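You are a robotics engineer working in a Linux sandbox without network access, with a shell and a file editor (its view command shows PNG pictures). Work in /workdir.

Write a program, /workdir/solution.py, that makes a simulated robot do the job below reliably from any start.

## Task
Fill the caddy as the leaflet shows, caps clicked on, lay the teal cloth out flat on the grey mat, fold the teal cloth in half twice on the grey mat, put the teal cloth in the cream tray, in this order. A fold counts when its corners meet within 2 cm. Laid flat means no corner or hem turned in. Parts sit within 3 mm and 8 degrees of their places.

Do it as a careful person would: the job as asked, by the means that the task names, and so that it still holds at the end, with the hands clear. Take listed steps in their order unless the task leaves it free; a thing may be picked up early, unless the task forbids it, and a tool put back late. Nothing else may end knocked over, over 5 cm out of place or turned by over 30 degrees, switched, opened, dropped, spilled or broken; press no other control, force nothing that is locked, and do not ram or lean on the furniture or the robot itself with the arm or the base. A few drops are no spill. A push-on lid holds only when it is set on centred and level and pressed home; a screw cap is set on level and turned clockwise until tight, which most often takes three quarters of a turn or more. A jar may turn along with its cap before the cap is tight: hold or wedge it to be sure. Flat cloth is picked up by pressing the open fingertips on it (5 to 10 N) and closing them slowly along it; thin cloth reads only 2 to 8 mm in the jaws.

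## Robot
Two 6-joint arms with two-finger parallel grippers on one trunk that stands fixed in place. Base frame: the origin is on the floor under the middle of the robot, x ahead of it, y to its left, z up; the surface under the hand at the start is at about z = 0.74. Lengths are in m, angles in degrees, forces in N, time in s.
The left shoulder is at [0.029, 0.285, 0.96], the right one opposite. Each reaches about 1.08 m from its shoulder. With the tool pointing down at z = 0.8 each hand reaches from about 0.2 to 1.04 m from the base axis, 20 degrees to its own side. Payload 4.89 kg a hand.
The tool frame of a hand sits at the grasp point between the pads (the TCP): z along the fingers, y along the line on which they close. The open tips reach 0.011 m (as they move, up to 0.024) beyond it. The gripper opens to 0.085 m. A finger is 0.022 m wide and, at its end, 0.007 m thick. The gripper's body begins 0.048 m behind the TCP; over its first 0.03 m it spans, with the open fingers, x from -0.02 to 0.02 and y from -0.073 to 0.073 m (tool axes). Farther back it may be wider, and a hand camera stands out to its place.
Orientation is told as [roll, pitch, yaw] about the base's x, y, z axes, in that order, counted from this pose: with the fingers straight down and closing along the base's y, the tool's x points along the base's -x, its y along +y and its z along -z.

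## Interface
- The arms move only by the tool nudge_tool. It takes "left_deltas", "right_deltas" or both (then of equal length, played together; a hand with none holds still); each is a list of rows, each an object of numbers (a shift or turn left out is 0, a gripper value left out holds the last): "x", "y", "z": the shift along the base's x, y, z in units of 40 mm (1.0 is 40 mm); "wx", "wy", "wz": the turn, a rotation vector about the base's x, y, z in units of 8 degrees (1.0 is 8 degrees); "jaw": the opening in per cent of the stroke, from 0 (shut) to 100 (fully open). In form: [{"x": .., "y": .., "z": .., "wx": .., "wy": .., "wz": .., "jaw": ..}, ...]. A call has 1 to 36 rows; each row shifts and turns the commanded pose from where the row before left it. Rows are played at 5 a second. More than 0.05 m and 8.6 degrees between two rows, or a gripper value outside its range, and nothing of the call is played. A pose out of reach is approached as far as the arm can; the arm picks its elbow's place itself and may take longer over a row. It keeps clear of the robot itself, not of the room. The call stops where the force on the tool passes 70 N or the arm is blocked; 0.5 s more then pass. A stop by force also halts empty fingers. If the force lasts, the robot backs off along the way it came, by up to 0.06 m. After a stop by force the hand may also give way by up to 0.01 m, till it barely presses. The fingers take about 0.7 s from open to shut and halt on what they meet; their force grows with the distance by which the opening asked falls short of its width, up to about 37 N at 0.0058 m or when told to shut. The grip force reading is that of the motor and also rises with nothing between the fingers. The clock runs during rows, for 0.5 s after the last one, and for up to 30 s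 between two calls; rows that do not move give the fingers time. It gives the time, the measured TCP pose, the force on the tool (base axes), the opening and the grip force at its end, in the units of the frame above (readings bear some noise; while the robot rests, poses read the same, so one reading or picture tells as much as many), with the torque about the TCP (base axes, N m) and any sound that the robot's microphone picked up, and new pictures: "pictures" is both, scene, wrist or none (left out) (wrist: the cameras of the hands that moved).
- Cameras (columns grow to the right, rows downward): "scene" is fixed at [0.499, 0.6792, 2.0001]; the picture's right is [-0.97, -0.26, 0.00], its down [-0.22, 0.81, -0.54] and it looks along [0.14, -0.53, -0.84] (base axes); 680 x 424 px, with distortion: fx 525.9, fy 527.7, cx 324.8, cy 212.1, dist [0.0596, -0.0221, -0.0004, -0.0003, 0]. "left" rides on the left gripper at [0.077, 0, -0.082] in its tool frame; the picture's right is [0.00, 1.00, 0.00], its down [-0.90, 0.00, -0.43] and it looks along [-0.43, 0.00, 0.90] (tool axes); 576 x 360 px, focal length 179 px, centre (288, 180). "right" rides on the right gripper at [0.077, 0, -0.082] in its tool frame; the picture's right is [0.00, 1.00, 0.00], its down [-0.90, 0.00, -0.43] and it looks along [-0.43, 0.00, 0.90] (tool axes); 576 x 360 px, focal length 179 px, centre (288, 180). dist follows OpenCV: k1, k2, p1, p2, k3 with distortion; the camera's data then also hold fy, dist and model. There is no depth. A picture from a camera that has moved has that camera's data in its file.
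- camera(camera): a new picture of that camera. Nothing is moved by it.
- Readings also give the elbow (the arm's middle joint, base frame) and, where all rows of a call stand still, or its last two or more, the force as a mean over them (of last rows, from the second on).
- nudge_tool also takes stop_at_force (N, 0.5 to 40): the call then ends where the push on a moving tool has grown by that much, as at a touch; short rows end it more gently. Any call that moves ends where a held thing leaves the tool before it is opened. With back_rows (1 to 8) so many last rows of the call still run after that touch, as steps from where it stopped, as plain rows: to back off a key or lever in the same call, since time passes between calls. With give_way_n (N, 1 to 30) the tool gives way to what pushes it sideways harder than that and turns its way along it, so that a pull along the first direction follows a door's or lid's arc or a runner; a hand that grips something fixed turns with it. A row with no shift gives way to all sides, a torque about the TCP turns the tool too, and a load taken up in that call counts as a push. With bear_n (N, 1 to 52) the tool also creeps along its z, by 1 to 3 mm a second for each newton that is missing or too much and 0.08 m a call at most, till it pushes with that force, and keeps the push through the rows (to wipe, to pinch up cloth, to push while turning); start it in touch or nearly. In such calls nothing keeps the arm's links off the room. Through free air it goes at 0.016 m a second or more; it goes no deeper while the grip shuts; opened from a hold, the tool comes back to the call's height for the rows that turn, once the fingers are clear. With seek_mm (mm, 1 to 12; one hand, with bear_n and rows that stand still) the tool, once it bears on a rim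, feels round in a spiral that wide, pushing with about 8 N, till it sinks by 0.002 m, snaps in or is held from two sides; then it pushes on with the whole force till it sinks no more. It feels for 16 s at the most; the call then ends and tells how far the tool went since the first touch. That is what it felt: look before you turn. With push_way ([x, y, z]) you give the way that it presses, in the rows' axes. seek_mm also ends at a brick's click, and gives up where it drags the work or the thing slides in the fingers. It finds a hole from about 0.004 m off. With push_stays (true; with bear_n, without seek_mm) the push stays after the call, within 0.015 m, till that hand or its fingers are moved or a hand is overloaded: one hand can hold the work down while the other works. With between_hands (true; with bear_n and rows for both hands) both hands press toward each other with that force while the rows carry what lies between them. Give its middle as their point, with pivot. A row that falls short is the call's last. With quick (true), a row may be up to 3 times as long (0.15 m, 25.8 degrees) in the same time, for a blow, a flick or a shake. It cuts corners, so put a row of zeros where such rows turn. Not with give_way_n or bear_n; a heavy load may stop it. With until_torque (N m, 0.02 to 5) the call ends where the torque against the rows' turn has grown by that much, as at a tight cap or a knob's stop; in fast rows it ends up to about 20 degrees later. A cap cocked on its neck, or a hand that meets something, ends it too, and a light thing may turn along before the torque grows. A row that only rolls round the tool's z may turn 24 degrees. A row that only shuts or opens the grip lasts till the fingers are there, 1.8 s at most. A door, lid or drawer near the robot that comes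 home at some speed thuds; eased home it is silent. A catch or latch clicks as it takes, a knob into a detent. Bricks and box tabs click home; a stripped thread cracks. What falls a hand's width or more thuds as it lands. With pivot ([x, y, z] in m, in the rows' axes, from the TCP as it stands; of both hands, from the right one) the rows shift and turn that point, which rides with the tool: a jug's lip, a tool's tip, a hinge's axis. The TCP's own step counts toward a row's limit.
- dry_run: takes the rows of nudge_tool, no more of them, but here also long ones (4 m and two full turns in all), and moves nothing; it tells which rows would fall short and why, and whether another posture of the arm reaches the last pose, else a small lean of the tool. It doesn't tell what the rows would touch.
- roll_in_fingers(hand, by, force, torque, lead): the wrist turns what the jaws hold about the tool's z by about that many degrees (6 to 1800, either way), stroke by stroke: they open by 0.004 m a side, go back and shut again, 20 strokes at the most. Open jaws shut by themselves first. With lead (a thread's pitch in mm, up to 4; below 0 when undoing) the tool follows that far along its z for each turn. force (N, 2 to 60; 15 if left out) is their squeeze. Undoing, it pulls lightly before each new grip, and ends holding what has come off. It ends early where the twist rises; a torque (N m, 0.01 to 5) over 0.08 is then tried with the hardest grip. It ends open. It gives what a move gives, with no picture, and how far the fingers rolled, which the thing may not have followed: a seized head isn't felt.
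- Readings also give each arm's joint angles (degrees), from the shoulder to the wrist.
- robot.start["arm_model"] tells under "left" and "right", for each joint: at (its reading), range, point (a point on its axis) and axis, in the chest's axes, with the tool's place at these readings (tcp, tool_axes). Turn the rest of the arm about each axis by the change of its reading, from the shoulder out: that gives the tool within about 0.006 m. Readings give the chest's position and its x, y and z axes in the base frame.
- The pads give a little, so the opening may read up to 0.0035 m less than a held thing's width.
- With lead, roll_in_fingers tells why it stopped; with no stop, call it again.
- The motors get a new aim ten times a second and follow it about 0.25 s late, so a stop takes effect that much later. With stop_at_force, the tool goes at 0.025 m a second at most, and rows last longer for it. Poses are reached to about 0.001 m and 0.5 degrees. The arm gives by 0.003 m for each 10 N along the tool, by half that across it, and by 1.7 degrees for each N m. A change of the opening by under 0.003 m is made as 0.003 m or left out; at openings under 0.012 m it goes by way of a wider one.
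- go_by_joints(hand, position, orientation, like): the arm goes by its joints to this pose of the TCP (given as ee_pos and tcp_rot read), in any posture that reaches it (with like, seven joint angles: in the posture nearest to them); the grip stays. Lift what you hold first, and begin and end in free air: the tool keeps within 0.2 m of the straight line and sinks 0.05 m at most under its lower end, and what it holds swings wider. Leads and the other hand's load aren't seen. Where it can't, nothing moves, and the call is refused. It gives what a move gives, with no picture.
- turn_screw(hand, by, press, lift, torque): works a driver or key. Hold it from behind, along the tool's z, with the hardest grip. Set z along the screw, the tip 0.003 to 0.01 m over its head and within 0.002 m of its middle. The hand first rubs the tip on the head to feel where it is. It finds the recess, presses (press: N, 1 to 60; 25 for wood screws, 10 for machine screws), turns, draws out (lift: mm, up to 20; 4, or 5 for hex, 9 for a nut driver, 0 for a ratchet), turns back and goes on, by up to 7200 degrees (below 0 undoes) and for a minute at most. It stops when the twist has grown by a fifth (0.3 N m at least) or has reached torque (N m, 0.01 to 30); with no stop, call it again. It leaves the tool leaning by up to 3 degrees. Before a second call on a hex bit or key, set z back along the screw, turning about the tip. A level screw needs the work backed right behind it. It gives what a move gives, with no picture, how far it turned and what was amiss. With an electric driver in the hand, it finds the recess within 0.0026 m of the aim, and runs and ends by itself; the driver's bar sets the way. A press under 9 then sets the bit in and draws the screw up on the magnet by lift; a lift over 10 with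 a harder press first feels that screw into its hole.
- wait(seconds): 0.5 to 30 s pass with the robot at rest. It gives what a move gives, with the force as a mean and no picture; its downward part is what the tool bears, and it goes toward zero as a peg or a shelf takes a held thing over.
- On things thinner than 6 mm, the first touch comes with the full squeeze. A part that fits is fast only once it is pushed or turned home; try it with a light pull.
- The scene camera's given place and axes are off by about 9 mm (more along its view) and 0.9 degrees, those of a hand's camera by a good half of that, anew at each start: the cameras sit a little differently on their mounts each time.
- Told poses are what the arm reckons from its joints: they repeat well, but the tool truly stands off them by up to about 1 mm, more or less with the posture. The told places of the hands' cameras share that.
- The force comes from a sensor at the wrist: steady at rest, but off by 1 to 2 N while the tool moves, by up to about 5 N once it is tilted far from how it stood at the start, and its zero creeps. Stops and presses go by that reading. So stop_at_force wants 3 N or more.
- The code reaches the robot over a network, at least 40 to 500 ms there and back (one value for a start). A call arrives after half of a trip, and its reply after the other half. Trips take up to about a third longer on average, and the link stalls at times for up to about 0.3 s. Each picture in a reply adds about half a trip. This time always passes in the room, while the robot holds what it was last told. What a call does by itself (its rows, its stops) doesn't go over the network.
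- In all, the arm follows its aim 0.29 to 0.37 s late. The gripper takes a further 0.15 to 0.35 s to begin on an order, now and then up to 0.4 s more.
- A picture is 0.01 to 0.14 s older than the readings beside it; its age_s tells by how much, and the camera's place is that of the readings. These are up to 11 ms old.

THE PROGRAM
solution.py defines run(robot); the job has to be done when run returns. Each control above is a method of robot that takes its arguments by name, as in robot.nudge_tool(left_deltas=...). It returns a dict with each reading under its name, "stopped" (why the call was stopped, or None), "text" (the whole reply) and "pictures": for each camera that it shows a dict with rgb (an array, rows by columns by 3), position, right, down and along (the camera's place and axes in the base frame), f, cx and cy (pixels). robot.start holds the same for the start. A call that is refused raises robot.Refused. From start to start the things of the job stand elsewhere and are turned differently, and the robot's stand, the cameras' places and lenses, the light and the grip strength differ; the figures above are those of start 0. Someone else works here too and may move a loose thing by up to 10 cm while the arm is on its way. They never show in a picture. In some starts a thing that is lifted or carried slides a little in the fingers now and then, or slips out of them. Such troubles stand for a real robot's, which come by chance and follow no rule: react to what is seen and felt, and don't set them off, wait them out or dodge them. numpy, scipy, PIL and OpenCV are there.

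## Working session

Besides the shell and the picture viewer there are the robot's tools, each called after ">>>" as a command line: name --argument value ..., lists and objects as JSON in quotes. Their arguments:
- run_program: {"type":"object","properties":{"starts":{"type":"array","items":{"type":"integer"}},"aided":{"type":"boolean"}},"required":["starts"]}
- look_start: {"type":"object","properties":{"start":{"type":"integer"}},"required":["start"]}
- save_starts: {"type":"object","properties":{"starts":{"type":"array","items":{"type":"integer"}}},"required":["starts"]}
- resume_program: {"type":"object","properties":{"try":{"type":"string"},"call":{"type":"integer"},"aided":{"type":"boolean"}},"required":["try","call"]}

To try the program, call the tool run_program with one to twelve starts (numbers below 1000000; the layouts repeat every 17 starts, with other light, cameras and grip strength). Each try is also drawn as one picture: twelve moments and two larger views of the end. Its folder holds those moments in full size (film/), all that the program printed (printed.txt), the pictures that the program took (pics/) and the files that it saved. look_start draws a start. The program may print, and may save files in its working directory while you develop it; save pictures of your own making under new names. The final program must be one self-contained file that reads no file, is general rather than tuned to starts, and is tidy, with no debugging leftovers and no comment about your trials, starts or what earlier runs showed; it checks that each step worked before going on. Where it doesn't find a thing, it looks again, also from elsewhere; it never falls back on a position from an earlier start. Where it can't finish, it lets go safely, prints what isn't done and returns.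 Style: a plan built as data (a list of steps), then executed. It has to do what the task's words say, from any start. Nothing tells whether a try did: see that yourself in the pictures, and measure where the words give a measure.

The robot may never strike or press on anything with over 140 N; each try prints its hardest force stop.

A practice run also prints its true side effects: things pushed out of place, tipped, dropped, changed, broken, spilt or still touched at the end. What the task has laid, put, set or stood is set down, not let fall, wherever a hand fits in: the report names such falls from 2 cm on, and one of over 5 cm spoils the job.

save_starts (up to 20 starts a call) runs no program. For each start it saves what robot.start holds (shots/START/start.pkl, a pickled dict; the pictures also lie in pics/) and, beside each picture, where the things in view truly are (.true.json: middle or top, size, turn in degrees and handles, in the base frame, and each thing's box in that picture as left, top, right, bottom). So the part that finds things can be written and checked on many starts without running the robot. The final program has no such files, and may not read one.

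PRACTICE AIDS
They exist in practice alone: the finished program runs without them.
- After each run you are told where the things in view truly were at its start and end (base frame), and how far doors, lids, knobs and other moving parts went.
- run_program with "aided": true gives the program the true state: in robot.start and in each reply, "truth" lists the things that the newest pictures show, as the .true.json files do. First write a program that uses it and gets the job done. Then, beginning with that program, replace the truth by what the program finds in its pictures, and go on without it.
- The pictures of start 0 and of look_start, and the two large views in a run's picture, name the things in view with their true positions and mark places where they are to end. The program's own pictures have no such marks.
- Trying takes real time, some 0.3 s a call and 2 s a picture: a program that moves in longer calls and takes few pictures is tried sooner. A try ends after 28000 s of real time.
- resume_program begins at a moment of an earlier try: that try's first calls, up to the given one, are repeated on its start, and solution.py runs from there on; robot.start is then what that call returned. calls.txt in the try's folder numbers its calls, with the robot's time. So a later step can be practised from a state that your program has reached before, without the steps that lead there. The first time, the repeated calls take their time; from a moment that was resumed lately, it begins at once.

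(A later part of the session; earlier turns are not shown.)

>>> run_program --starts '[17,18,19,20,21,23,24,26,28,29,32,33]' --aided true

```text
start 17: the program ran to its end; ended at 208 s after 130 calls; force stops 0; side effects: sc alcohol cap is still touched; picture: runs/072_start17/film.png
truly, at the start (base frame, m): screen spray bottle middle [0.654, -0.381, 0.782], turned 124.0 degrees; alcohol bottle middle [0.73, -0.501, 0.777], turned -164.0 degrees; lens polish bottle middle [0.801, -0.609, 0.773], turned 133.0 degrees; swab tube middle [0.616, -0.477, 0.767], turned 176.0 degrees; air blower middle [0.594, -0.42, 0.781], turned 178.0 degrees; lens brush middle [0.623, -0.571, 0.775], turned 166.0 degrees; cleaning putty pot middle [0.713, -0.299, 0.761], turned -2.0 degrees; blue bottle cap middle [0.676, -0.571, 0.75], turned -111.0 degrees; red bottle cap middle [0.653, -0.274, 0.75], turned -124.0 degrees; green bottle cap middle [0.721, -0.375, 0.75], turned 146.0 degrees; teal cloth middle [0.644, 0.278, 0.756], its own corners [[0.587, 0.367, 0.769], [0.637, 0.315, 0.741], [0.737, 0.243, 0.741], [0.649, 0.371, 0.741]], 27% lying open; grey mat top [0.783, -0.035, 0.742], turned -90.0 degrees; cream tray top [0.931, 0.306, 0.744], turned -95.0 degrees; cream tray middle [0.931, 0.306, 0.751], turned -95.0 degrees; cleaning caddy middle [0.866, -0.375, 0.75], turned -90.0 degrees
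truly, at the end (base frame, m): screen spray bottle middle [0.663, -0.385, 0.782], turned 133.0 degrees; alcohol bottle middle [0.73, -0.501, 0.777], turned -164.0 degrees; lens polish bottle middle [0.801, -0.609, 0.773], turned 133.0 degrees; swab tube middle [0.616, -0.477, 0.767], turned 176.0 degrees; air blower middle [0.594, -0.42, 0.781], turned 178.0 degrees; lens brush middle [0.623, -0.571, 0.775], turned 166.0 degrees; cleaning putty pot middle [0.713, -0.299, 0.761], turned -2.0 degrees; blue bottle cap middle [0.676, -0.571, 0.75], turned -111.0 degrees; red bottle cap middle [0.632, -0.174, 0.778], turned 120.0 degrees; green bottle cap middle [0.721, -0.375, 0.75], turned 146.0 degrees; teal cloth middle [0.644, 0.278, 0.756], its own corners [[0.587, 0.367, 0.769], [0.637, 0.315, 0.741], [0.737, 0.243, 0.741], [0.649, 0.371, 0.741]], 27% lying open; grey mat top [0.783, -0.035, 0.742], turned -90.0 degrees; cream tray top [0.931, 0.306, 0.744], turned -95.0 degrees; cleaning caddy middle [0.866, -0.375, 0.75], turned -90.0 degrees; cream tray middle [0.931, 0.306, 0.751], turned -95.0 degrees
real 388

start 18: the program ran to its end; ended at 198 s after 109 calls; force stops 0; side effects: sc polish cap is still touched; picture: runs/072_start18/film.png
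truly, at the start (base frame, m): screen spray bottle middle [0.72, -0.309, 0.782], turned -141.0 degrees; alcohol bottle middle [0.753, -0.386, 0.777], turned 63.0 degrees; lens polish bottle middle [0.852, -0.616, 0.773], turned -88.0 degrees; swab tube middle [0.757, -0.55, 0.767], turned -73.0 degrees; air blower middle [0.771, -0.476, 0.781], turned 169.0 degrees; lens brush middle [0.827, -0.537, 0.775], turned 104.0 degrees; cleaning putty pot middle [0.821, -0.338, 0.761], turned -85.0 degrees; blue bottle cap middle [0.785, -0.614, 0.75], turned -25.0 degrees; red bottle cap middle [0.691, -0.569, 0.75], turned -149.0 degrees; green bottle cap middle [0.668, -0.312, 0.75], turned 175.0 degrees; teal cloth middle [0.767, 0.227, 0.765], its own corners [[0.713, 0.31, 0.766], [0.773, 0.249, 0.741], [0.869, 0.161, 0.745], [0.732, 0.288, 0.782]], 20% lying open; grey mat top [0.883, -0.085, 0.742], turned -90.0 degrees; cream tray top [1.049, 0.277, 0.744], turned -101.0 degrees
truly, at the end (base frame, m): screen spray bottle middle [0.72, -0.309, 0.782], turned -141.0 degrees; alcohol bottle middle [0.753, -0.386, 0.777], turned 63.0 degrees; lens polish bottle middle [0.852, -0.616, 0.773], turned -88.0 degrees; swab tube middle [0.757, -0.55, 0.767], turned -73.0 degrees; air blower middle [0.771, -0.476, 0.781], turned 169.0 degrees; lens brush middle [0.827, -0.537, 0.775], turned 104.0 degrees; cleaning putty pot middle [0.821, -0.338, 0.761], turned -85.0 degrees; blue bottle cap middle [0.785, -0.614, 0.75], turned -25.0 degrees; red bottle cap middle [0.691, -0.569, 0.75], turned -149.0 degrees; green bottle cap middle [0.894, -0.205, 0.779], turned 29.0 degrees; teal cloth middle [0.767, 0.227, 0.765], its own corners [[0.713, 0.31, 0.766], [0.773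, 0.249, 0.741], [0.869, 0.161, 0.745], [0.732, 0.288, 0.782]], 20% lying open; grey mat top [0.883, -0.085, 0.742], turned -90.0 degrees; cream tray top [1.049, 0.277, 0.744], turned -101.0 degrees; cleaning caddy middle [0.966, -0.425, 0.75], turned -90.0 degrees; leaflet middle [1.209, -0.146, 0.873], turned -88.0 degrees; cream tray middle [1.049, 0.277, 0.751], turned -101.0 degrees
real 330

start 19: the program ran to its end; ended at 190 s after 96 calls; force stops 0; side effects: none; picture: runs/072_start19/film.png
truly, at the start (base frame, m): screen spray bottle middle [0.646, -0.407, 0.782], turned -18.0 degrees; alcohol bottle middle [0.717, -0.392, 0.777], turned 152.0 degrees; lens polish bottle middle [0.716, -0.291, 0.773], turned -61.0 degrees; swab tube middle [0.741, -0.191, 0.767], turned 85.0 degrees; air blower middle [0.65, -0.312, 0.781], turned 30.0 degrees; lens brush middle [0.824, -0.183, 0.775], turned -124.0 degrees; cleaning putty pot middle [0.663, -0.192, 0.761], turned 73.0 degrees; blue bottle cap middle [0.902, -0.496, 0.75], turned -165.0 degrees; red bottle cap middle [0.752, -0.46, 0.75], turned 34.0 degrees; green bottle cap middle [0.803, -0.252, 0.75], turned -170.0 degrees; teal cloth middle [0.736, 0.402, 0.758], its own corners [[0.654, 0.459, 0.766], [0.722, 0.438, 0.741], [0.812, 0.331, 0.742], [0.713, 0.489, 0.744]], 23% lying open; grey mat top [0.833, 0.065, 0.742], turned -90.0 degrees; cream tray top [0.995, 0.4, 0.744], turned -98.0 degrees; cleaning caddy middle [0.916, -0.275, 0.75], turned -90.0 degrees
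truly, at the end (base frame, m): screen spray bottle middle [0.646, -0.407, 0.782], turned -18.0 degrees; alcohol bottle middle [0.717, -0.392, 0.777], turned 152.0 degrees; lens polish bottle middle [0.944, -0.335, 0.777], turned -13.0 degrees; swab tube middle [0.741, -0.191, 0.767], turned 85.0 degrees; air blower middle [0.65, -0.312, 0.781], turned 30.0 degrees; lens brush middle [0.824, -0.183, 0.775], turned -124.0 degrees; cleaning putty pot middle [0.663, -0.192, 0.761], turned 73.0 degrees; blue bottle cap middle [0.902, -0.496, 0.75], turned -165.0 degrees; red bottle cap middle [0.752, -0.46, 0.75], turned 34.0 degrees; green bottle cap middle [0.803, -0.252, 0.75], turned -170.0 degrees; teal cloth middle [0.736, 0.402, 0.758], its own corners [[0.654, 0.459, 0.766], [0.722, 0.438, 0.741], [0.812, 0.331, 0.742], [0.713, 0.489, 0.744]], 23% lying open; grey mat top [0.833, 0.065, 0.742], turned -90.0 degrees; cream tray top [0.995, 0.4, 0.744], turned -98.0 degrees; cleaning caddy middle [0.916, -0.275, 0.75], turned -90.0 degrees; leaflet middle [1.16, -0.184, 0.873], turned -91.0 degrees; cream tray middle [0.995, 0.4, 0.751], turned -98.0 degrees
real 303

start 20: the program ran to its end; ended at 138 s after 86 calls; force stops 0; side effects: none; picture: runs/072_start20/film.png
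truly, at the start (base frame, m): screen spray bottle middle [0.772, -0.375, 0.782], turned 143.0 degrees; alcohol bottle middle [0.735, -0.279, 0.777], turned 78.0 degrees; lens polish bottle middle [0.691, -0.362, 0.773], turned 37.0 degrees; swab tube middle [0.892, -0.569, 0.767], turned -48.0 degrees; air blower middle [0.727, -0.447, 0.781], turned -86.0 degrees; lens brush middle [0.683, -0.307, 0.775], turned -26.0 degrees; cleaning putty pot middle [0.629, -0.23, 0.761], turned 98.0 degrees; blue bottle cap middle [0.744, -0.525, 0.75], turned -5.0 degrees; red bottle cap middle [0.817, -0.449, 0.75], turned 125.0 degrees; green bottle cap middle [0.637, -0.335, 0.75], turned -133.0 degrees; teal cloth middle [0.73, 0.28, 0.765], its own corners [[0.668, 0.359, 0.746], [0.735, 0.299, 0.741], [0.822, 0.249, 0.742], [0.703, 0.342, 0.765]], 18% lying open; grey mat top [0.833, -0.035, 0.742], turned -90.0 degrees; cream tray top [1.031, 0.293, 0.744], turned -89.0 degrees; cleaning caddy middle [0.916, -0.375, 0.75], turned -90.0 degrees
truly, at the end (base frame, m): screen spray bottle middle [0.944, -0.315, 0.786], turned 95.0 degrees; alcohol bottle middle [0.735, -0.279, 0.777], turned 78.0 degrees; lens polish bottle middle [0.691, -0.362, 0.773], turned 37.0 degrees; swab tube middle [0.892, -0.569, 0.767], turned -48.0 degrees; air blower middle [0.727, -0.447, 0.781], turned -86.0 degrees; lens brush middle [0.683, -0.307, 0.775], turned -26.0 degrees; cleaning putty pot middle [0.629, -0.23, 0.761], turned 98.0 degrees; blue bottle cap middle [0.744, -0.525, 0.75], turned -5.0 degrees; red bottle cap middle [0.817, -0.449, 0.75], turned 125.0 degrees; green bottle cap middle [0.637, -0.335, 0.75], turned -133.0 degrees; teal cloth middle [0.73, 0.28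, 0.765], its own corners [[0.668, 0.359, 0.746], [0.735, 0.299, 0.741], [0.822, 0.249, 0.742], [0.703, 0.342, 0.765]], 18% lying open; grey mat top [0.833, -0.035, 0.742], turned -90.0 degrees; cream tray top [1.031, 0.293, 0.744], turned -89.0 degrees; cleaning caddy middle [0.916, -0.375, 0.75], turned -90.0 degrees; leaflet middle [1.164, -0.127, 0.873], turned -91.0 degrees; cream tray middle [1.031, 0.293, 0.751], turned -89.0 degrees
real 241

start 21: the program ran to its end; ended at 333 s after 166 calls; force stops 0; side effects: none; picture: runs/072_start21/film.png
truly, at the start (base frame, m): screen spray bottle middle [0.605, -0.544, 0.782], turned -16.0 degrees; alcohol bottle middle [0.644, -0.381, 0.777], turned 86.0 degrees; lens polish bottle middle [0.634, -0.453, 0.773], turned 63.0 degrees; swab tube middle [0.633, -0.329, 0.767], turned 48.0 degrees; air blower middle [0.554, -0.341, 0.781], turned 177.0 degrees; lens brush middle [0.701, -0.356, 0.775], turned -13.0 degrees; cleaning putty pot middle [0.706, -0.259, 0.761], turned 42.0 degrees; blue bottle cap middle [0.798, -0.48, 0.75], turned -111.0 degrees; red bottle cap middle [0.539, -0.264, 0.75], turned -1.0 degrees; green bottle cap middle [0.638, -0.216, 0.75], turned 46.0 degrees; teal cloth middle [0.581, 0.279, 0.766], its own corners [[0.528, 0.359, 0.77], [0.591, 0.319, 0.741], [0.659, 0.253, 0.744], [0.553, 0.342, 0.765]], 18% lying open; grey mat top [0.733, 0.015, 0.742], turned -90.0 degrees; cream tray top [0.863, 0.361, 0.744], turned -89.0 degrees; cream tray middle [0.863, 0.361, 0.751], turned -89.0 degrees; cleaning caddy middle [0.816, -0.325, 0.75], turned -90.0 degrees
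truly, at the end (base frame, m): screen spray bottle middle [0.823, -0.179, 0.76], turned -5.0 degrees; alcohol bottle middle [0.644, -0.381, 0.777], turned 86.0 degrees; lens polish bottle middle [0.634, -0.453, 0.773], turned 63.0 degrees; swab tube middle [0.633, -0.329, 0.767], turned 48.0 degrees; air blower middle [0.554, -0.341, 0.781], turned 177.0 degrees; lens brush middle [0.701, -0.356, 0.775], turned -13.0 degrees; cleaning putty pot middle [0.706, -0.259, 0.761], turned 42.0 degrees; blue bottle cap middle [0.798, -0.48, 0.75], turned -111.0 degrees; red bottle cap middle [0.539, -0.264, 0.75], turned -1.0 degrees; green bottle cap middle [0.638, -0.216, 0.75], turned 46.0 degrees; teal cloth middle [0.581, 0.279, 0.766], its own corners [[0.528, 0.359, 0.77], [0.591, 0.319, 0.741], [0.659, 0.253, 0.744], [0.553, 0.342, 0.765]], 18% lying open; grey mat top [0.733, 0.015, 0.742], turned -90.0 degrees; cream tray top [0.863, 0.361, 0.744], turned -89.0 degrees; cleaning caddy middle [0.816, -0.325, 0.75], turned -90.0 degrees; cream tray middle [0.863, 0.361, 0.751], turned -89.0 degrees; leaflet middle [1.028, -0.243, 0.873], turned -98.0 degrees
CRASH y, z in spots]
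              ~~~~~~~~~~~~~~~^^^^^^^^^^^^^^^^^^^^^^^^^^^^^^^^^^^^^^^^^^^^^^^^^^^^^^^^^^^
  File "solution.py", line 801, in look_from
    self.fly(height, 1, **{hand: pose})
    ~~~~~~~~^^^^^^^^^^^^^^^^^^^^^^^^^^^
  File "solution.py", line 2370, in capped
    if place.rig.reply['time']>seconds: raise TimeUp()
                                        ^^^^^^^^^^^^^^
<run_path>.TimeUp

real 551

start 23: the program ran to its end; ended at 70 s after 52 calls; force stops 0; side effects: sc spray cap on the floor; picture: runs/072_start23/film.png
truly, at the start (base frame, m): screen spray bottle middle [0.807, -0.356, 0.782], turned 97.0 degrees; alcohol bottle middle [0.812, -0.21, 0.777], turned -8.0 degrees; lens polish bottle middle [0.758, -0.285, 0.773], turned -44.0 degrees; swab tube middle [0.841, -0.509, 0.767], turned -12.0 degrees; air blower middle [0.659, -0.441, 0.781], turned 175.0 degrees; lens brush middle [0.788, -0.559, 0.775], turned -22.0 degrees; cleaning putty pot middle [0.667, -0.505, 0.761], turned 120.0 degrees; blue bottle cap middle [0.654, -0.317, 0.75], turned 66.0 degrees; red bottle cap middle [0.807, -0.459, 0.75], turned 38.0 degrees; green bottle cap middle [0.701, -0.299, 0.75], turned 94.0 degrees; teal cloth middle [0.691, 0.324, 0.757], its own corners [[0.619, 0.401, 0.771], [0.673, 0.343, 0.741], [0.772, 0.308, 0.741], [0.677, 0.413, 0.741]], 27% lying open; grey mat top [0.833, 0.015, 0.742], turned -90.0 degrees; cream tray top [0.978, 0.345, 0.744], turned -100.0 degrees; cleaning caddy middle [0.916, -0.325, 0.75], turned -90.0 degrees
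truly, at the end (base frame, m): screen spray bottle middle [0.807, -0.356, 0.782], turned 97.0 degrees; alcohol bottle middle [0.812, -0.21, 0.777], turned -8.0 degrees; lens polish bottle middle [0.758, -0.285, 0.773], turned -44.0 degrees; swab tube middle [0.841, -0.509, 0.767], turned -12.0 degrees; air blower middle [0.659, -0.441, 0.781], turned 175.0 degrees; lens brush middle [0.788, -0.559, 0.775], turned -22.0 degrees; cleaning putty pot middle [0.667, -0.505, 0.761], turned 120.0 degrees; red bottle cap middle [0.807, -0.459, 0.75], turned 38.0 degrees; green bottle cap middle [0.701, -0.299, 0.75], turned 94.0 degrees; teal cloth middle [0.691, 0.324, 0.757], its own corners [[0.619, 0.401, 0.771], [0.673, 0.343, 0.741], [0.772, 0.308, 0.741], [0.677, 0.413, 0.741]], 27% lying open; grey mat top [0.833, 0.015, 0.742], turned -90.0 degrees; cream tray top [0.978, 0.345, 0.744], turned -100.0 degrees; cleaning caddy middle [0.916, -0.325, 0.75], turned -90.0 degrees; cream tray middle [0.978, 0.345, 0.751], turned -100.0 degrees; leaflet middle [1.135, -0.154, 0.873], turned -90.0 degrees
real 136

start 24: the program ran to its end; ended at 155 s after 87 calls; force stops 0; side effects: none; picture: runs/072_start24/film.png
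truly, at the start (base frame, m): screen spray bottle middle [0.615, -0.355, 0.782], turned -11.0 degrees; alcohol bottle middle [0.666, -0.18, 0.777], turned 173.0 degrees; lens polish bottle middle [0.626, -0.241, 0.773], turned 179.0 degrees; swab tube middle [0.533, -0.264, 0.767], turned -130.0 degrees; air blower middle [0.706, -0.242, 0.781], turned 11.0 degrees; lens brush middle [0.672, -0.407, 0.775], turned -35.0 degrees; cleaning putty pot middle [0.598, -0.175, 0.761], turned -55.0 degrees; blue bottle cap middle [0.645, -0.292, 0.75], turned -116.0 degrees; red bottle cap middle [0.551, -0.386, 0.75], turned -134.0 degrees; green bottle cap middle [0.707, -0.36, 0.75], turned 160.0 degrees; teal cloth middle [0.618, 0.364, 0.759], its own corners [[0.577, 0.454, 0.775], [0.615, 0.402, 0.741], [0.693, 0.324, 0.741], [0.624, 0.435, 0.76]], 24% lying open; grey mat top [0.733, 0.065, 0.742], turned -90.0 degrees; cream tray top [0.875, 0.391, 0.744], turned -86.0 degrees; cleaning caddy middle [0.816, -0.275, 0.75], turned -90.0 degrees; cream tray middle [0.875, 0.391, 0.751], turned -86.0 degrees
truly, at the end (base frame, m): screen spray bottle middle [0.615, -0.355, 0.782], turned -11.0 degrees; alcohol bottle middle [0.843, -0.274, 0.781], turned -120.0 degrees; lens polish bottle middle [0.626, -0.241, 0.773], turned 179.0 degrees; swab tube middle [0.533, -0.264, 0.767], turned -130.0 degrees; air blower middle [0.706, -0.242, 0.781], turned 11.0 degrees; lens brush middle [0.672, -0.407, 0.775], turned -35.0 degrees; cleaning putty pot middle [0.598, -0.175, 0.761], turned -55.0 degrees; blue bottle cap middle [0.645, -0.292, 0.75], turned -116.0 degrees; red bottle cap middle [0.551, -0.386, 0.75], turned -134.0 degrees; green bottle cap middle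 [0.707, -0.36, 0.75], turned 160.0 degrees; teal cloth middle [0.618, 0.364, 0.759], its own corners [[0.577, 0.454, 0.775], [0.615, 0.402, 0.741], [0.693, 0.324, 0.741], [0.624, 0.435, 0.76]], 24% lying open; grey mat top [0.733, 0.065, 0.742], turned -90.0 degrees; cream tray top [0.875, 0.391, 0.744], turned -86.0 degrees; cleaning caddy middle [0.816, -0.275, 0.75], turned -90.0 degrees; leaflet middle [1.044, -0.098, 0.873], turned -100.0 degrees; cream tray middle [0.875, 0.391, 0.751], turned -86.0 degrees
real 262

start 26: the program ran to its end; ended at 325 s after 171 calls; force stops 0; side effects: sc blower on the floor; picture: runs/072_start26/film.png
truly, at the start (base frame, m): screen spray bottle middle [0.751, -0.272, 0.782], turned -121.0 degrees; alcohol bottle middle [0.712, -0.367, 0.777], turned 155.0 degrees; lens polish bottle middle [0.605, -0.204, 0.773], turned 103.0 degrees; swab tube middle [0.634, -0.461, 0.767], turned 117.0 degrees; air blower middle [0.828, -0.5, 0.781], turned 37.0 degrees; lens brush middle [0.622, -0.34, 0.775], turned 50.0 degrees; cleaning putty pot middle [0.659, -0.265, 0.761], turned -142.0 degrees; blue bottle cap middle [0.733, -0.207, 0.75], turned 71.0 degrees; red bottle cap middle [0.677, -0.196, 0.75], turned -13.0 degrees; green bottle cap middle [0.776, -0.369, 0.75], turned -93.0 degrees; teal cloth middle [0.647, 0.339, 0.765], its own corners [[0.576, 0.415, 0.757], [0.645, 0.382, 0.741], [0.709, 0.347, 0.741], [0.615, 0.407, 0.779]], 17% lying open; grey mat top [0.783, 0.065, 0.742], turned -90.0 degrees; cream tray top [0.999, 0.407, 0.744], turned -116.0 degrees
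truly, at the end (base frame, m): screen spray bottle middle [0.751, -0.272, 0.782], turned -121.0 degrees; alcohol bottle middle [0.712, -0.367, 0.777], turned 155.0 degrees; lens polish bottle middle [0.605, -0.204, 0.773], turned 103.0 degrees; swab tube middle [0.634, -0.461, 0.767], turned 117.0 degrees; lens brush middle [0.622, -0.34, 0.775], turned 50.0 degrees; cleaning putty pot middle [0.659, -0.265, 0.761], turned -142.0 degrees; blue bottle cap middle [0.733, -0.207, 0.75], turned 71.0 degrees; red bottle cap middle [0.677, -0.196, 0.75], turned -13.0 degrees; green bottle cap middle [0.776, -0.369, 0.75], turned -93.0 degrees; teal cloth middle [0.647, 0.339, 0.765], its own corners [[0.576, 0.415, 0.757], [0.645, 0.382, 0.741], [0.709, 0.347, 0.741], [0.615, 0.407, 0.779]], 17% lying open; grey mat top [0.783, 0.065, 0.742], turned -90.0 degrees; cream tray top [0.999, 0.407, 0.744], turned -116.0 degrees; cleaning caddy middle [0.852, -0.287, 0.75], turned -89.0 degrees; leaflet middle [1.086, -0.177, 0.873], turned -101.0 degrees; cream tray middle [0.999, 0.407, 0.751], turned -116.0 degrees
CRASH 1178, in set_in_socket
    hold = pick_up(place, thing, pitch_for(place, thing))
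  File "solution.py", line 1085, in pick_up
    foot, yaw = locate(place, thing, pitch)
                ~~~~~~^^^^^^^^^^^^^^^^^^^^^
  File "solution.py", line 1052, in locate
    raise Failed(f"the {thing.name} doesn't stand where it can be taken")
<run_path>.Failed: the air blower doesn't stand where it can be taken

real 462

start 28: the program ran to its end; ended at 165 s after 112 calls; force stops 0; side effects: none; picture: runs/072_start28/film.png
truly, at the start (base frame, m): screen spray bottle middle [0.7, -0.586, 0.782], turned -35.0 degrees; alcohol bottle middle [0.651, -0.313, 0.777], turned 171.0 degrees; lens polish bottle middle [0.716, -0.273, 0.773], turned -83.0 degrees; swab tube middle [0.742, -0.363, 0.767], turned -75.0 degrees; air blower middle [0.689, -0.46, 0.781], turned -130.0 degrees; lens brush middle [0.581, -0.341, 0.775], turned -168.0 degrees; cleaning putty pot middle [0.6, -0.249, 0.761], turned -60.0 degrees; blue bottle cap middle [0.681, -0.382, 0.75], turned 131.0 degrees; red bottle cap middle [0.637, -0.562, 0.75], turned -72.0 degrees; green bottle cap middle [0.745, -0.528, 0.75], turned 98.0 degrees; teal cloth middle [0.676, 0.227, 0.757], its own corners [[0.62, 0.321, 0.756], [0.665, 0.268, 0.741], [0.751, 0.184, 0.741], [0.668, 0.302, 0.758]], 26% lying open; grey mat top [0.783, -0.035, 0.742], turned -90.0 degrees; cream tray top [0.943, 0.332, 0.744], turned -80.0 degrees; cleaning caddy middle [0.866, -0.375, 0.75], turned -90.0 degrees
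truly, at the end (base frame, m): screen spray bottle middle [0.7, -0.586, 0.782], turned -35.0 degrees; alcohol bottle middle [0.651, -0.313, 0.777], turned 171.0 degrees; lens polish bottle middle [0.716, -0.273, 0.773], turned -83.0 degrees; swab tube middle [0.742, -0.363, 0.767], turned -75.0 degrees; air blower middle [0.689, -0.46, 0.781], turned -130.0 degrees; lens brush middle [0.581, -0.341, 0.775], turned -168.0 degrees; cleaning putty pot middle [0.837, -0.454, 0.766], turned 30.0 degrees; blue bottle cap middle [0.681, -0.382, 0.75], turned 131.0 degrees; red bottle cap middle [0.637, -0.562, 0.75], turned -72.0 degrees; green bottle cap middle [0.745, -0.528, 0.75], turned 98.0 degrees; teal cloth middle [0.676, 0.227, 0.757], its own corners [[0.62, 0.321, 0.756], [0.665, 0.268, 0.741], [0.751, 0.184, 0.741], [0.668, 0.302, 0.758]], 26% lying open; grey mat top [0.783, -0.035, 0.742], turned -90.0 degrees; cream tray top [0.943, 0.332, 0.744], turned -80.0 degrees; cleaning caddy middle [0.866, -0.375, 0.75], turned -90.0 degrees; leaflet middle [1.117, -0.259, 0.873], turned -87.0 degrees; cream tray middle [0.943, 0.332, 0.751], turned -80.0 degrees
real 276

start 29: the program ran to its end; ended at 337 s after 165 calls; force stops 0; side effects: none; picture: runs/072_start29/film.png
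truly, at the start (base frame, m): screen spray bottle middle [0.728, -0.409, 0.782], turned 172.0 degrees; alcohol bottle middle [0.74, -0.166, 0.777], turned -139.0 degrees; lens polish bottle middle [0.574, -0.242, 0.773], turned -117.0 degrees; swab tube middle [0.606, -0.501, 0.767], turned -85.0 degrees; air blower middle [0.876, -0.453, 0.781], turned -71.0 degrees; lens brush middle [0.579, -0.025, 0.775], turned 119.0 degrees; cleaning putty pot middle [0.631, -0.217, 0.761], turned 17.0 degrees; blue bottle cap middle [0.642, -0.291, 0.75], turned -170.0 degrees; red bottle cap middle [0.665, -0.375, 0.75], turned 179.0 degrees; green bottle cap middle [0.711, -0.305, 0.75], turned 47.0 degrees; teal cloth middle [0.636, 0.337, 0.758], its own corners [[0.553, 0.402, 0.742], [0.619, 0.356, 0.741], [0.725, 0.314, 0.741], [0.572, 0.397, 0.756]], 21% lying open; grey mat top [0.783, 0.065, 0.742], turned -90.0 degrees; cream tray top [0.974, 0.402, 0.744], turned -107.0 degrees; cleaning caddy middle [0.866, -0.275, 0.75], turned -90.0 degrees; cream tray middle [0.974, 0.402, 0.751], turned -107.0 degrees
truly, at the end (base frame, m): screen spray bottle middle [0.726, -0.411, 0.782], turned 172.0 degrees; alcohol bottle middle [0.74, -0.166, 0.777], turned -139.0 degrees; lens polish bottle middle [0.574, -0.242, 0.773], turned -117.0 degrees; swab tube middle [0.606, -0.501, 0.767], turned -85.0 degrees; air blower middle [0.876, -0.453, 0.781], turned -71.0 degrees; lens brush middle [0.751, -0.381, 0.751], turned 60.0 degrees; cleaning putty pot middle [0.631, -0.217, 0.761], turned 17.0 degrees; blue bottle cap middle [0.642, -0.291, 0.75], turned -170.0 degrees; red bottle cap middle [0.665, -0.375, 0.75], turned 179.0 degrees; green bottle cap middle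 [0.711, -0.305, 0.75], turned 47.0 degrees; teal cloth middle [0.636, 0.337, 0.758], its own corners [[0.553, 0.402, 0.742], [0.619, 0.356, 0.741], [0.725, 0.314, 0.741], [0.572, 0.397, 0.756]], 21% lying open; grey mat top [0.783, 0.065, 0.742], turned -90.0 degrees; cream tray top [0.974, 0.402, 0.744], turned -107.0 degrees; cleaning caddy middle [0.866, -0.275, 0.75], turned -90.0 degrees; leaflet middle [1.077, -0.188, 0.873], turned -101.0 degrees; cream tray middle [0.974, 0.402, 0.751], turned -107.0 degrees
CRASH in look_down_on
    return place.look_from(WORKER, pose, z)
           ~~~~~~~~~~~~~~~^^^^^^^^^^^^^^^^^
  File "solution.py", line 801, in look_from
    self.fly(height, 1, **{hand: pose})
    ~~~~~~~~^^^^^^^^^^^^^^^^^^^^^^^^^^^
  File "solution.py", line 2370, in capped
    if place.rig.reply['time']>seconds: raise TimeUp()
                                        ^^^^^^^^^^^^^^
<run_path>.TimeUp

real 504

start 32: the program ran to its end; ended at 336 s after 190 calls; force stops 0; side effects: none; picture: runs/072_start32/film.png
truly, at the start (base frame, m): screen spray bottle middle [0.516, -0.259, 0.782], turned 153.0 degrees; alcohol bottle middle [0.475, -0.084, 0.777], turned 68.0 degrees; lens polish bottle middle [0.594, -0.261, 0.773], turned -44.0 degrees; swab tube middle [0.649, -0.192, 0.767], turned 93.0 degrees; air blower middle [0.717, -0.451, 0.781], turned -179.0 degrees; lens brush middle [0.558, -0.411, 0.775], turned -10.0 degrees; cleaning putty pot middle [0.575, -0.472, 0.761], turned 35.0 degrees; blue bottle cap middle [0.665, -0.3, 0.75], turned 0.0 degrees; red bottle cap middle [0.572, -0.205, 0.75], turned -3.0 degrees; green bottle cap middle [0.584, -0.162, 0.75], turned -105.0 degrees; teal cloth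 middle [0.571, 0.354, 0.757], its own corners [[0.522, 0.441, 0.771], [0.562, 0.385, 0.741], [0.692, 0.29, 0.747], [0.561, 0.446, 0.745]], 28% lying open; grey mat top [0.683, 0.065, 0.742], turned -90.0 degrees; cream tray top [0.846, 0.427, 0.744], turned -86.0 degrees; cleaning caddy middle [0.766, -0.275, 0.75], turned -90.0 degrees
truly, at the end (base frame, m): screen spray bottle middle [0.516, -0.259, 0.782], turned 153.0 degrees; alcohol bottle middle [0.475, -0.084, 0.777], turned 68.0 degrees; lens polish bottle middle [0.742, -0.242, 0.777], turned -43.0 degrees; swab tube middle [0.649, -0.192, 0.767], turned 93.0 degrees; air blower middle [0.717, -0.451, 0.781], turned -179.0 degrees; lens brush middle [0.558, -0.411, 0.775], turned -10.0 degrees; cleaning putty pot middle [0.575, -0.472, 0.761], turned 35.0 degrees; blue bottle cap middle [0.665, -0.3, 0.75], turned 0.0 degrees; red bottle cap middle [0.572, -0.205, 0.75], turned -3.0 degrees; green bottle cap middle [0.584, -0.162, 0.75], turned -105.0 degrees; teal cloth middle [0.571, 0.354, 0.757], its own corners [[0.522, 0.441, 0.771], [0.562, 0.385, 0.741], [0.692, 0.29, 0.747], [0.561, 0.446, 0.745]], 28% lying open; grey mat top [0.683, 0.065, 0.742], turned -90.0 degrees; cream tray top [0.846, 0.427, 0.744], turned -86.0 degrees; cleaning caddy middle [0.766, -0.275, 0.75], turned -90.0 degrees; leaflet middle [1.011, -0.03, 0.873], turned -93.0 degrees; cream tray middle [0.846, 0.427, 0.751], turned -86.0 degrees
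CRASH Traceback (most recent call last):
  File "solution.py", line 2494, in run
    try: _run(SPY)
         ~~~~^^^^^
  File "solution.py", line 2450, in run
    else: set_in_socket(place,t)
          ~~~~~~~~~~~~~^^^^^^^^^
  File "solution.py", line 1189, in set_in_socket
    raise Failed(f"the {thing.name} can't be put in")
<run_path>.Failed: the lens polish bottle can't be put in

real 595

start 33: the program ran to its end; ended at 267 s after 158 calls; force stops 0; side effects: none; picture: runs/072_start33/film.png
truly, at the start (base frame, m): screen spray bottle middle [0.4, -0.202, 0.782], turned 111.0 degrees; alcohol bottle middle [0.39, -0.541, 0.777], turned 146.0 degrees; lens polish bottle middle [0.33, -0.411, 0.773], turned -72.0 degrees; swab tube middle [0.537, -0.507, 0.767], turned 158.0 degrees; air blower middle [0.447, -0.273, 0.781], turned 55.0 degrees; lens brush middle [0.607, -0.514, 0.775], turned -146.0 degrees; cleaning putty pot middle [0.455, -0.347, 0.761], turned -37.0 degrees; blue bottle cap middle [0.315, -0.317, 0.75], turned 83.0 degrees; red bottle cap middle [0.287, -0.209, 0.75], turned -22.0 degrees; green bottle cap middle [0.336, -0.254, 0.75], turned -61.0 degrees; teal cloth middle [0.345, 0.334, 0.761], its own corners [[0.3, 0.419, 0.748], [0.362, 0.371, 0.741], [0.435, 0.283, 0.745], [0.291, 0.373, 0.749]], 20% lying open; grey mat top [0.483, 0.015, 0.742], turned -90.0 degrees; cream tray top [0.646, 0.337, 0.744], turned -107.0 degrees; cleaning caddy middle [0.566, -0.325, 0.75], turned -90.0 degrees; cream tray middle [0.646, 0.337, 0.751], turned -107.0 degrees; leaflet middle [0.808, -0.093, 0.873], turned -87.0 degrees
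truly, at the end (base frame, m): screen spray bottle middle [0.4, -0.202, 0.782], turned 111.0 degrees; swab tube middle [0.583, -0.501, 0.754], turned -59.0 degrees; air blower middle [0.447, -0.273, 0.781], turned 55.0 degrees; lens brush middle [0.608, -0.515, 0.775], turned -146.0 degrees; cleaning putty pot middle [0.455, -0.347, 0.761], turned -37.0 degrees; blue bottle cap middle [0.315, -0.317, 0.75], turned 83.0 degrees; teal cloth middle [0.345, 0.334, 0.761], its own corners [[0.3, 0.419, 0.748], [0.362, 0.371, 0.741], [0.435, 0.283, 0.745], [0.291, 0.373, 0.749]], 20% lying open; grey mat top [0.483, 0.015, 0.742], turned -90.0 degrees; cream tray top [0.646, 0.337, 0.744], turned -107.0 degrees; cleaning caddy middle [0.566, -0.325, 0.75], turned -90.0 degrees; cream tray middle [0.646, 0.337, 0.751], turned -107.0 degrees
CRASH  1178, in set_in_socket
    hold = pick_up(place, thing, pitch_for(place, thing))
  File "solution.py", line 1085, in pick_up
    foot, yaw = locate(place, thing, pitch)
                ~~~~~~^^^^^^^^^^^^^^^^^^^^^
  File "solution.py", line 1052, in locate
    raise Failed(f"the {thing.name} doesn't stand where it can be taken")
<run_path>.Failed: the swab tube doesn't stand where it can be taken

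real 433
```

```bash
cd /workdir; ls; wc -l dev/*.py; cat n.sh; ls runs | tail -20
```

```text
__pycache__
calls.py
cor.py
dev
dev_025
dev_028
dev_036
dev_037
dev_041
dev_042
dev_044
dev_048
dev_049
dev_050
dev_055
dev_069
dev_070
f.sh
lg.sh
lib.py
logs.py
mk.sh
mont.py
multi.py
n.sh
pics
queue.txt
r.sh
replay.py
runs
sheet.py
shots
solution.py
sp.sh
start0
t_abs.py
t_bias.py
t_br.py
t_c37.py
t_cal.py
t_caps.py
t_caps2.py
t_corner.py
t_cu.py
t_curl.py
t_curl2.py
t_curl3.py
t_cz.py
t_dp.py
t_ez.py
t_f1.py
t_geo.py
t_hang.py
t_jaw.py
t_lk.py
t_m1.py
t_m2.py
t_mock.py
t_moves.py
t_opt.py
t_opt2.py
t_parts.py
t_pin.py
t_prof.py
t_r2.py
t_sc.py
t_seam0.py
t_seam1.py
t_seam2.py
t_seam3.py
t_seam4.py
t_sit.py
t_sit2.py
t_slide.py
t_spread.py
t_stack.py
t_stack2.py
t_sum.py
t_tc.py
t_tc2.py
t_tc3.py
t_tip.py
t_tow.py
t_tray.py
t_tri.py
t_v.py
t_zoom.py
truth.py
undef.py
v
   116 dev/a_geom.py
   244 dev/b_view.py
   120 dev/c_rig.py
   275 dev/d_parts.py
    66 dev/devlog.py
    18 dev/e1.py
    23 dev/e2.py
    83 dev/e_room.py
   412 dev/f_caddy.py
    75 dev/f_fallen.py
   127 dev/g_cloth.py
   169 dev/h_handle.py
   338 dev/i_spread.py
   218 dev/j_fold.py
    81 dev/k_tray.py
    64 dev/l_plan.py
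    56 dev/lib0.py
    20 dev/x_all.py
    56 dev/x_c1.py
    24 dev/x_c2.py
    28 dev/x_c3.py
    36 dev/x_c4.py
    22 dev/x_c5.py
    15 dev/x_c6.py
    10 dev/x_c7.py
     9 dev/x_caddy.py
    18 dev/x_cal.py
    28 dev/x_d1.py
    27 dev/x_f1.py
    16 dev/x_f2.py
    13 dev/x_f3.py
     5 dev/x_f4.py
     5 dev/x_f5.py
     4 dev/x_f6.py
    11 dev/x_force.py
    58 dev/x_g1.py
    19 dev/x_g2.py
    63 dev/x_h1.py
    38 dev/x_h2.py
    31 dev/x_i1.py
    29 dev/x_i2.py
    52 dev/x_j1.py
     1 dev/x_none.py
    11 dev/x_p1.py
    20 dev/x_s1.py
     9 dev/x_s2.py
    34 dev/x_top.py
    95 dev/x_util.py
  3292 total
#!/bin/bash
# n.sh run start regex [width]
grep -E "^# [0-9]+ ($3)" runs/$1_start$2/log.txt | sed -E 's/np.float64//g; s/array//g; s/ +/ /g; s/\[ /[/g; s/([0-9]\.[0-9]{4})[0-9]+/\1/g; s/^# //' | cut -c1-${4:-170}
071_start21
071_start23
071_start24
071_start26
071_start28
071_start29
071_start32
071_start33
072_start17
072_start18
072_start19
072_start20
072_start21
072_start23
072_start24
072_start26
072_start28
072_start29
072_start32
072_start33
```

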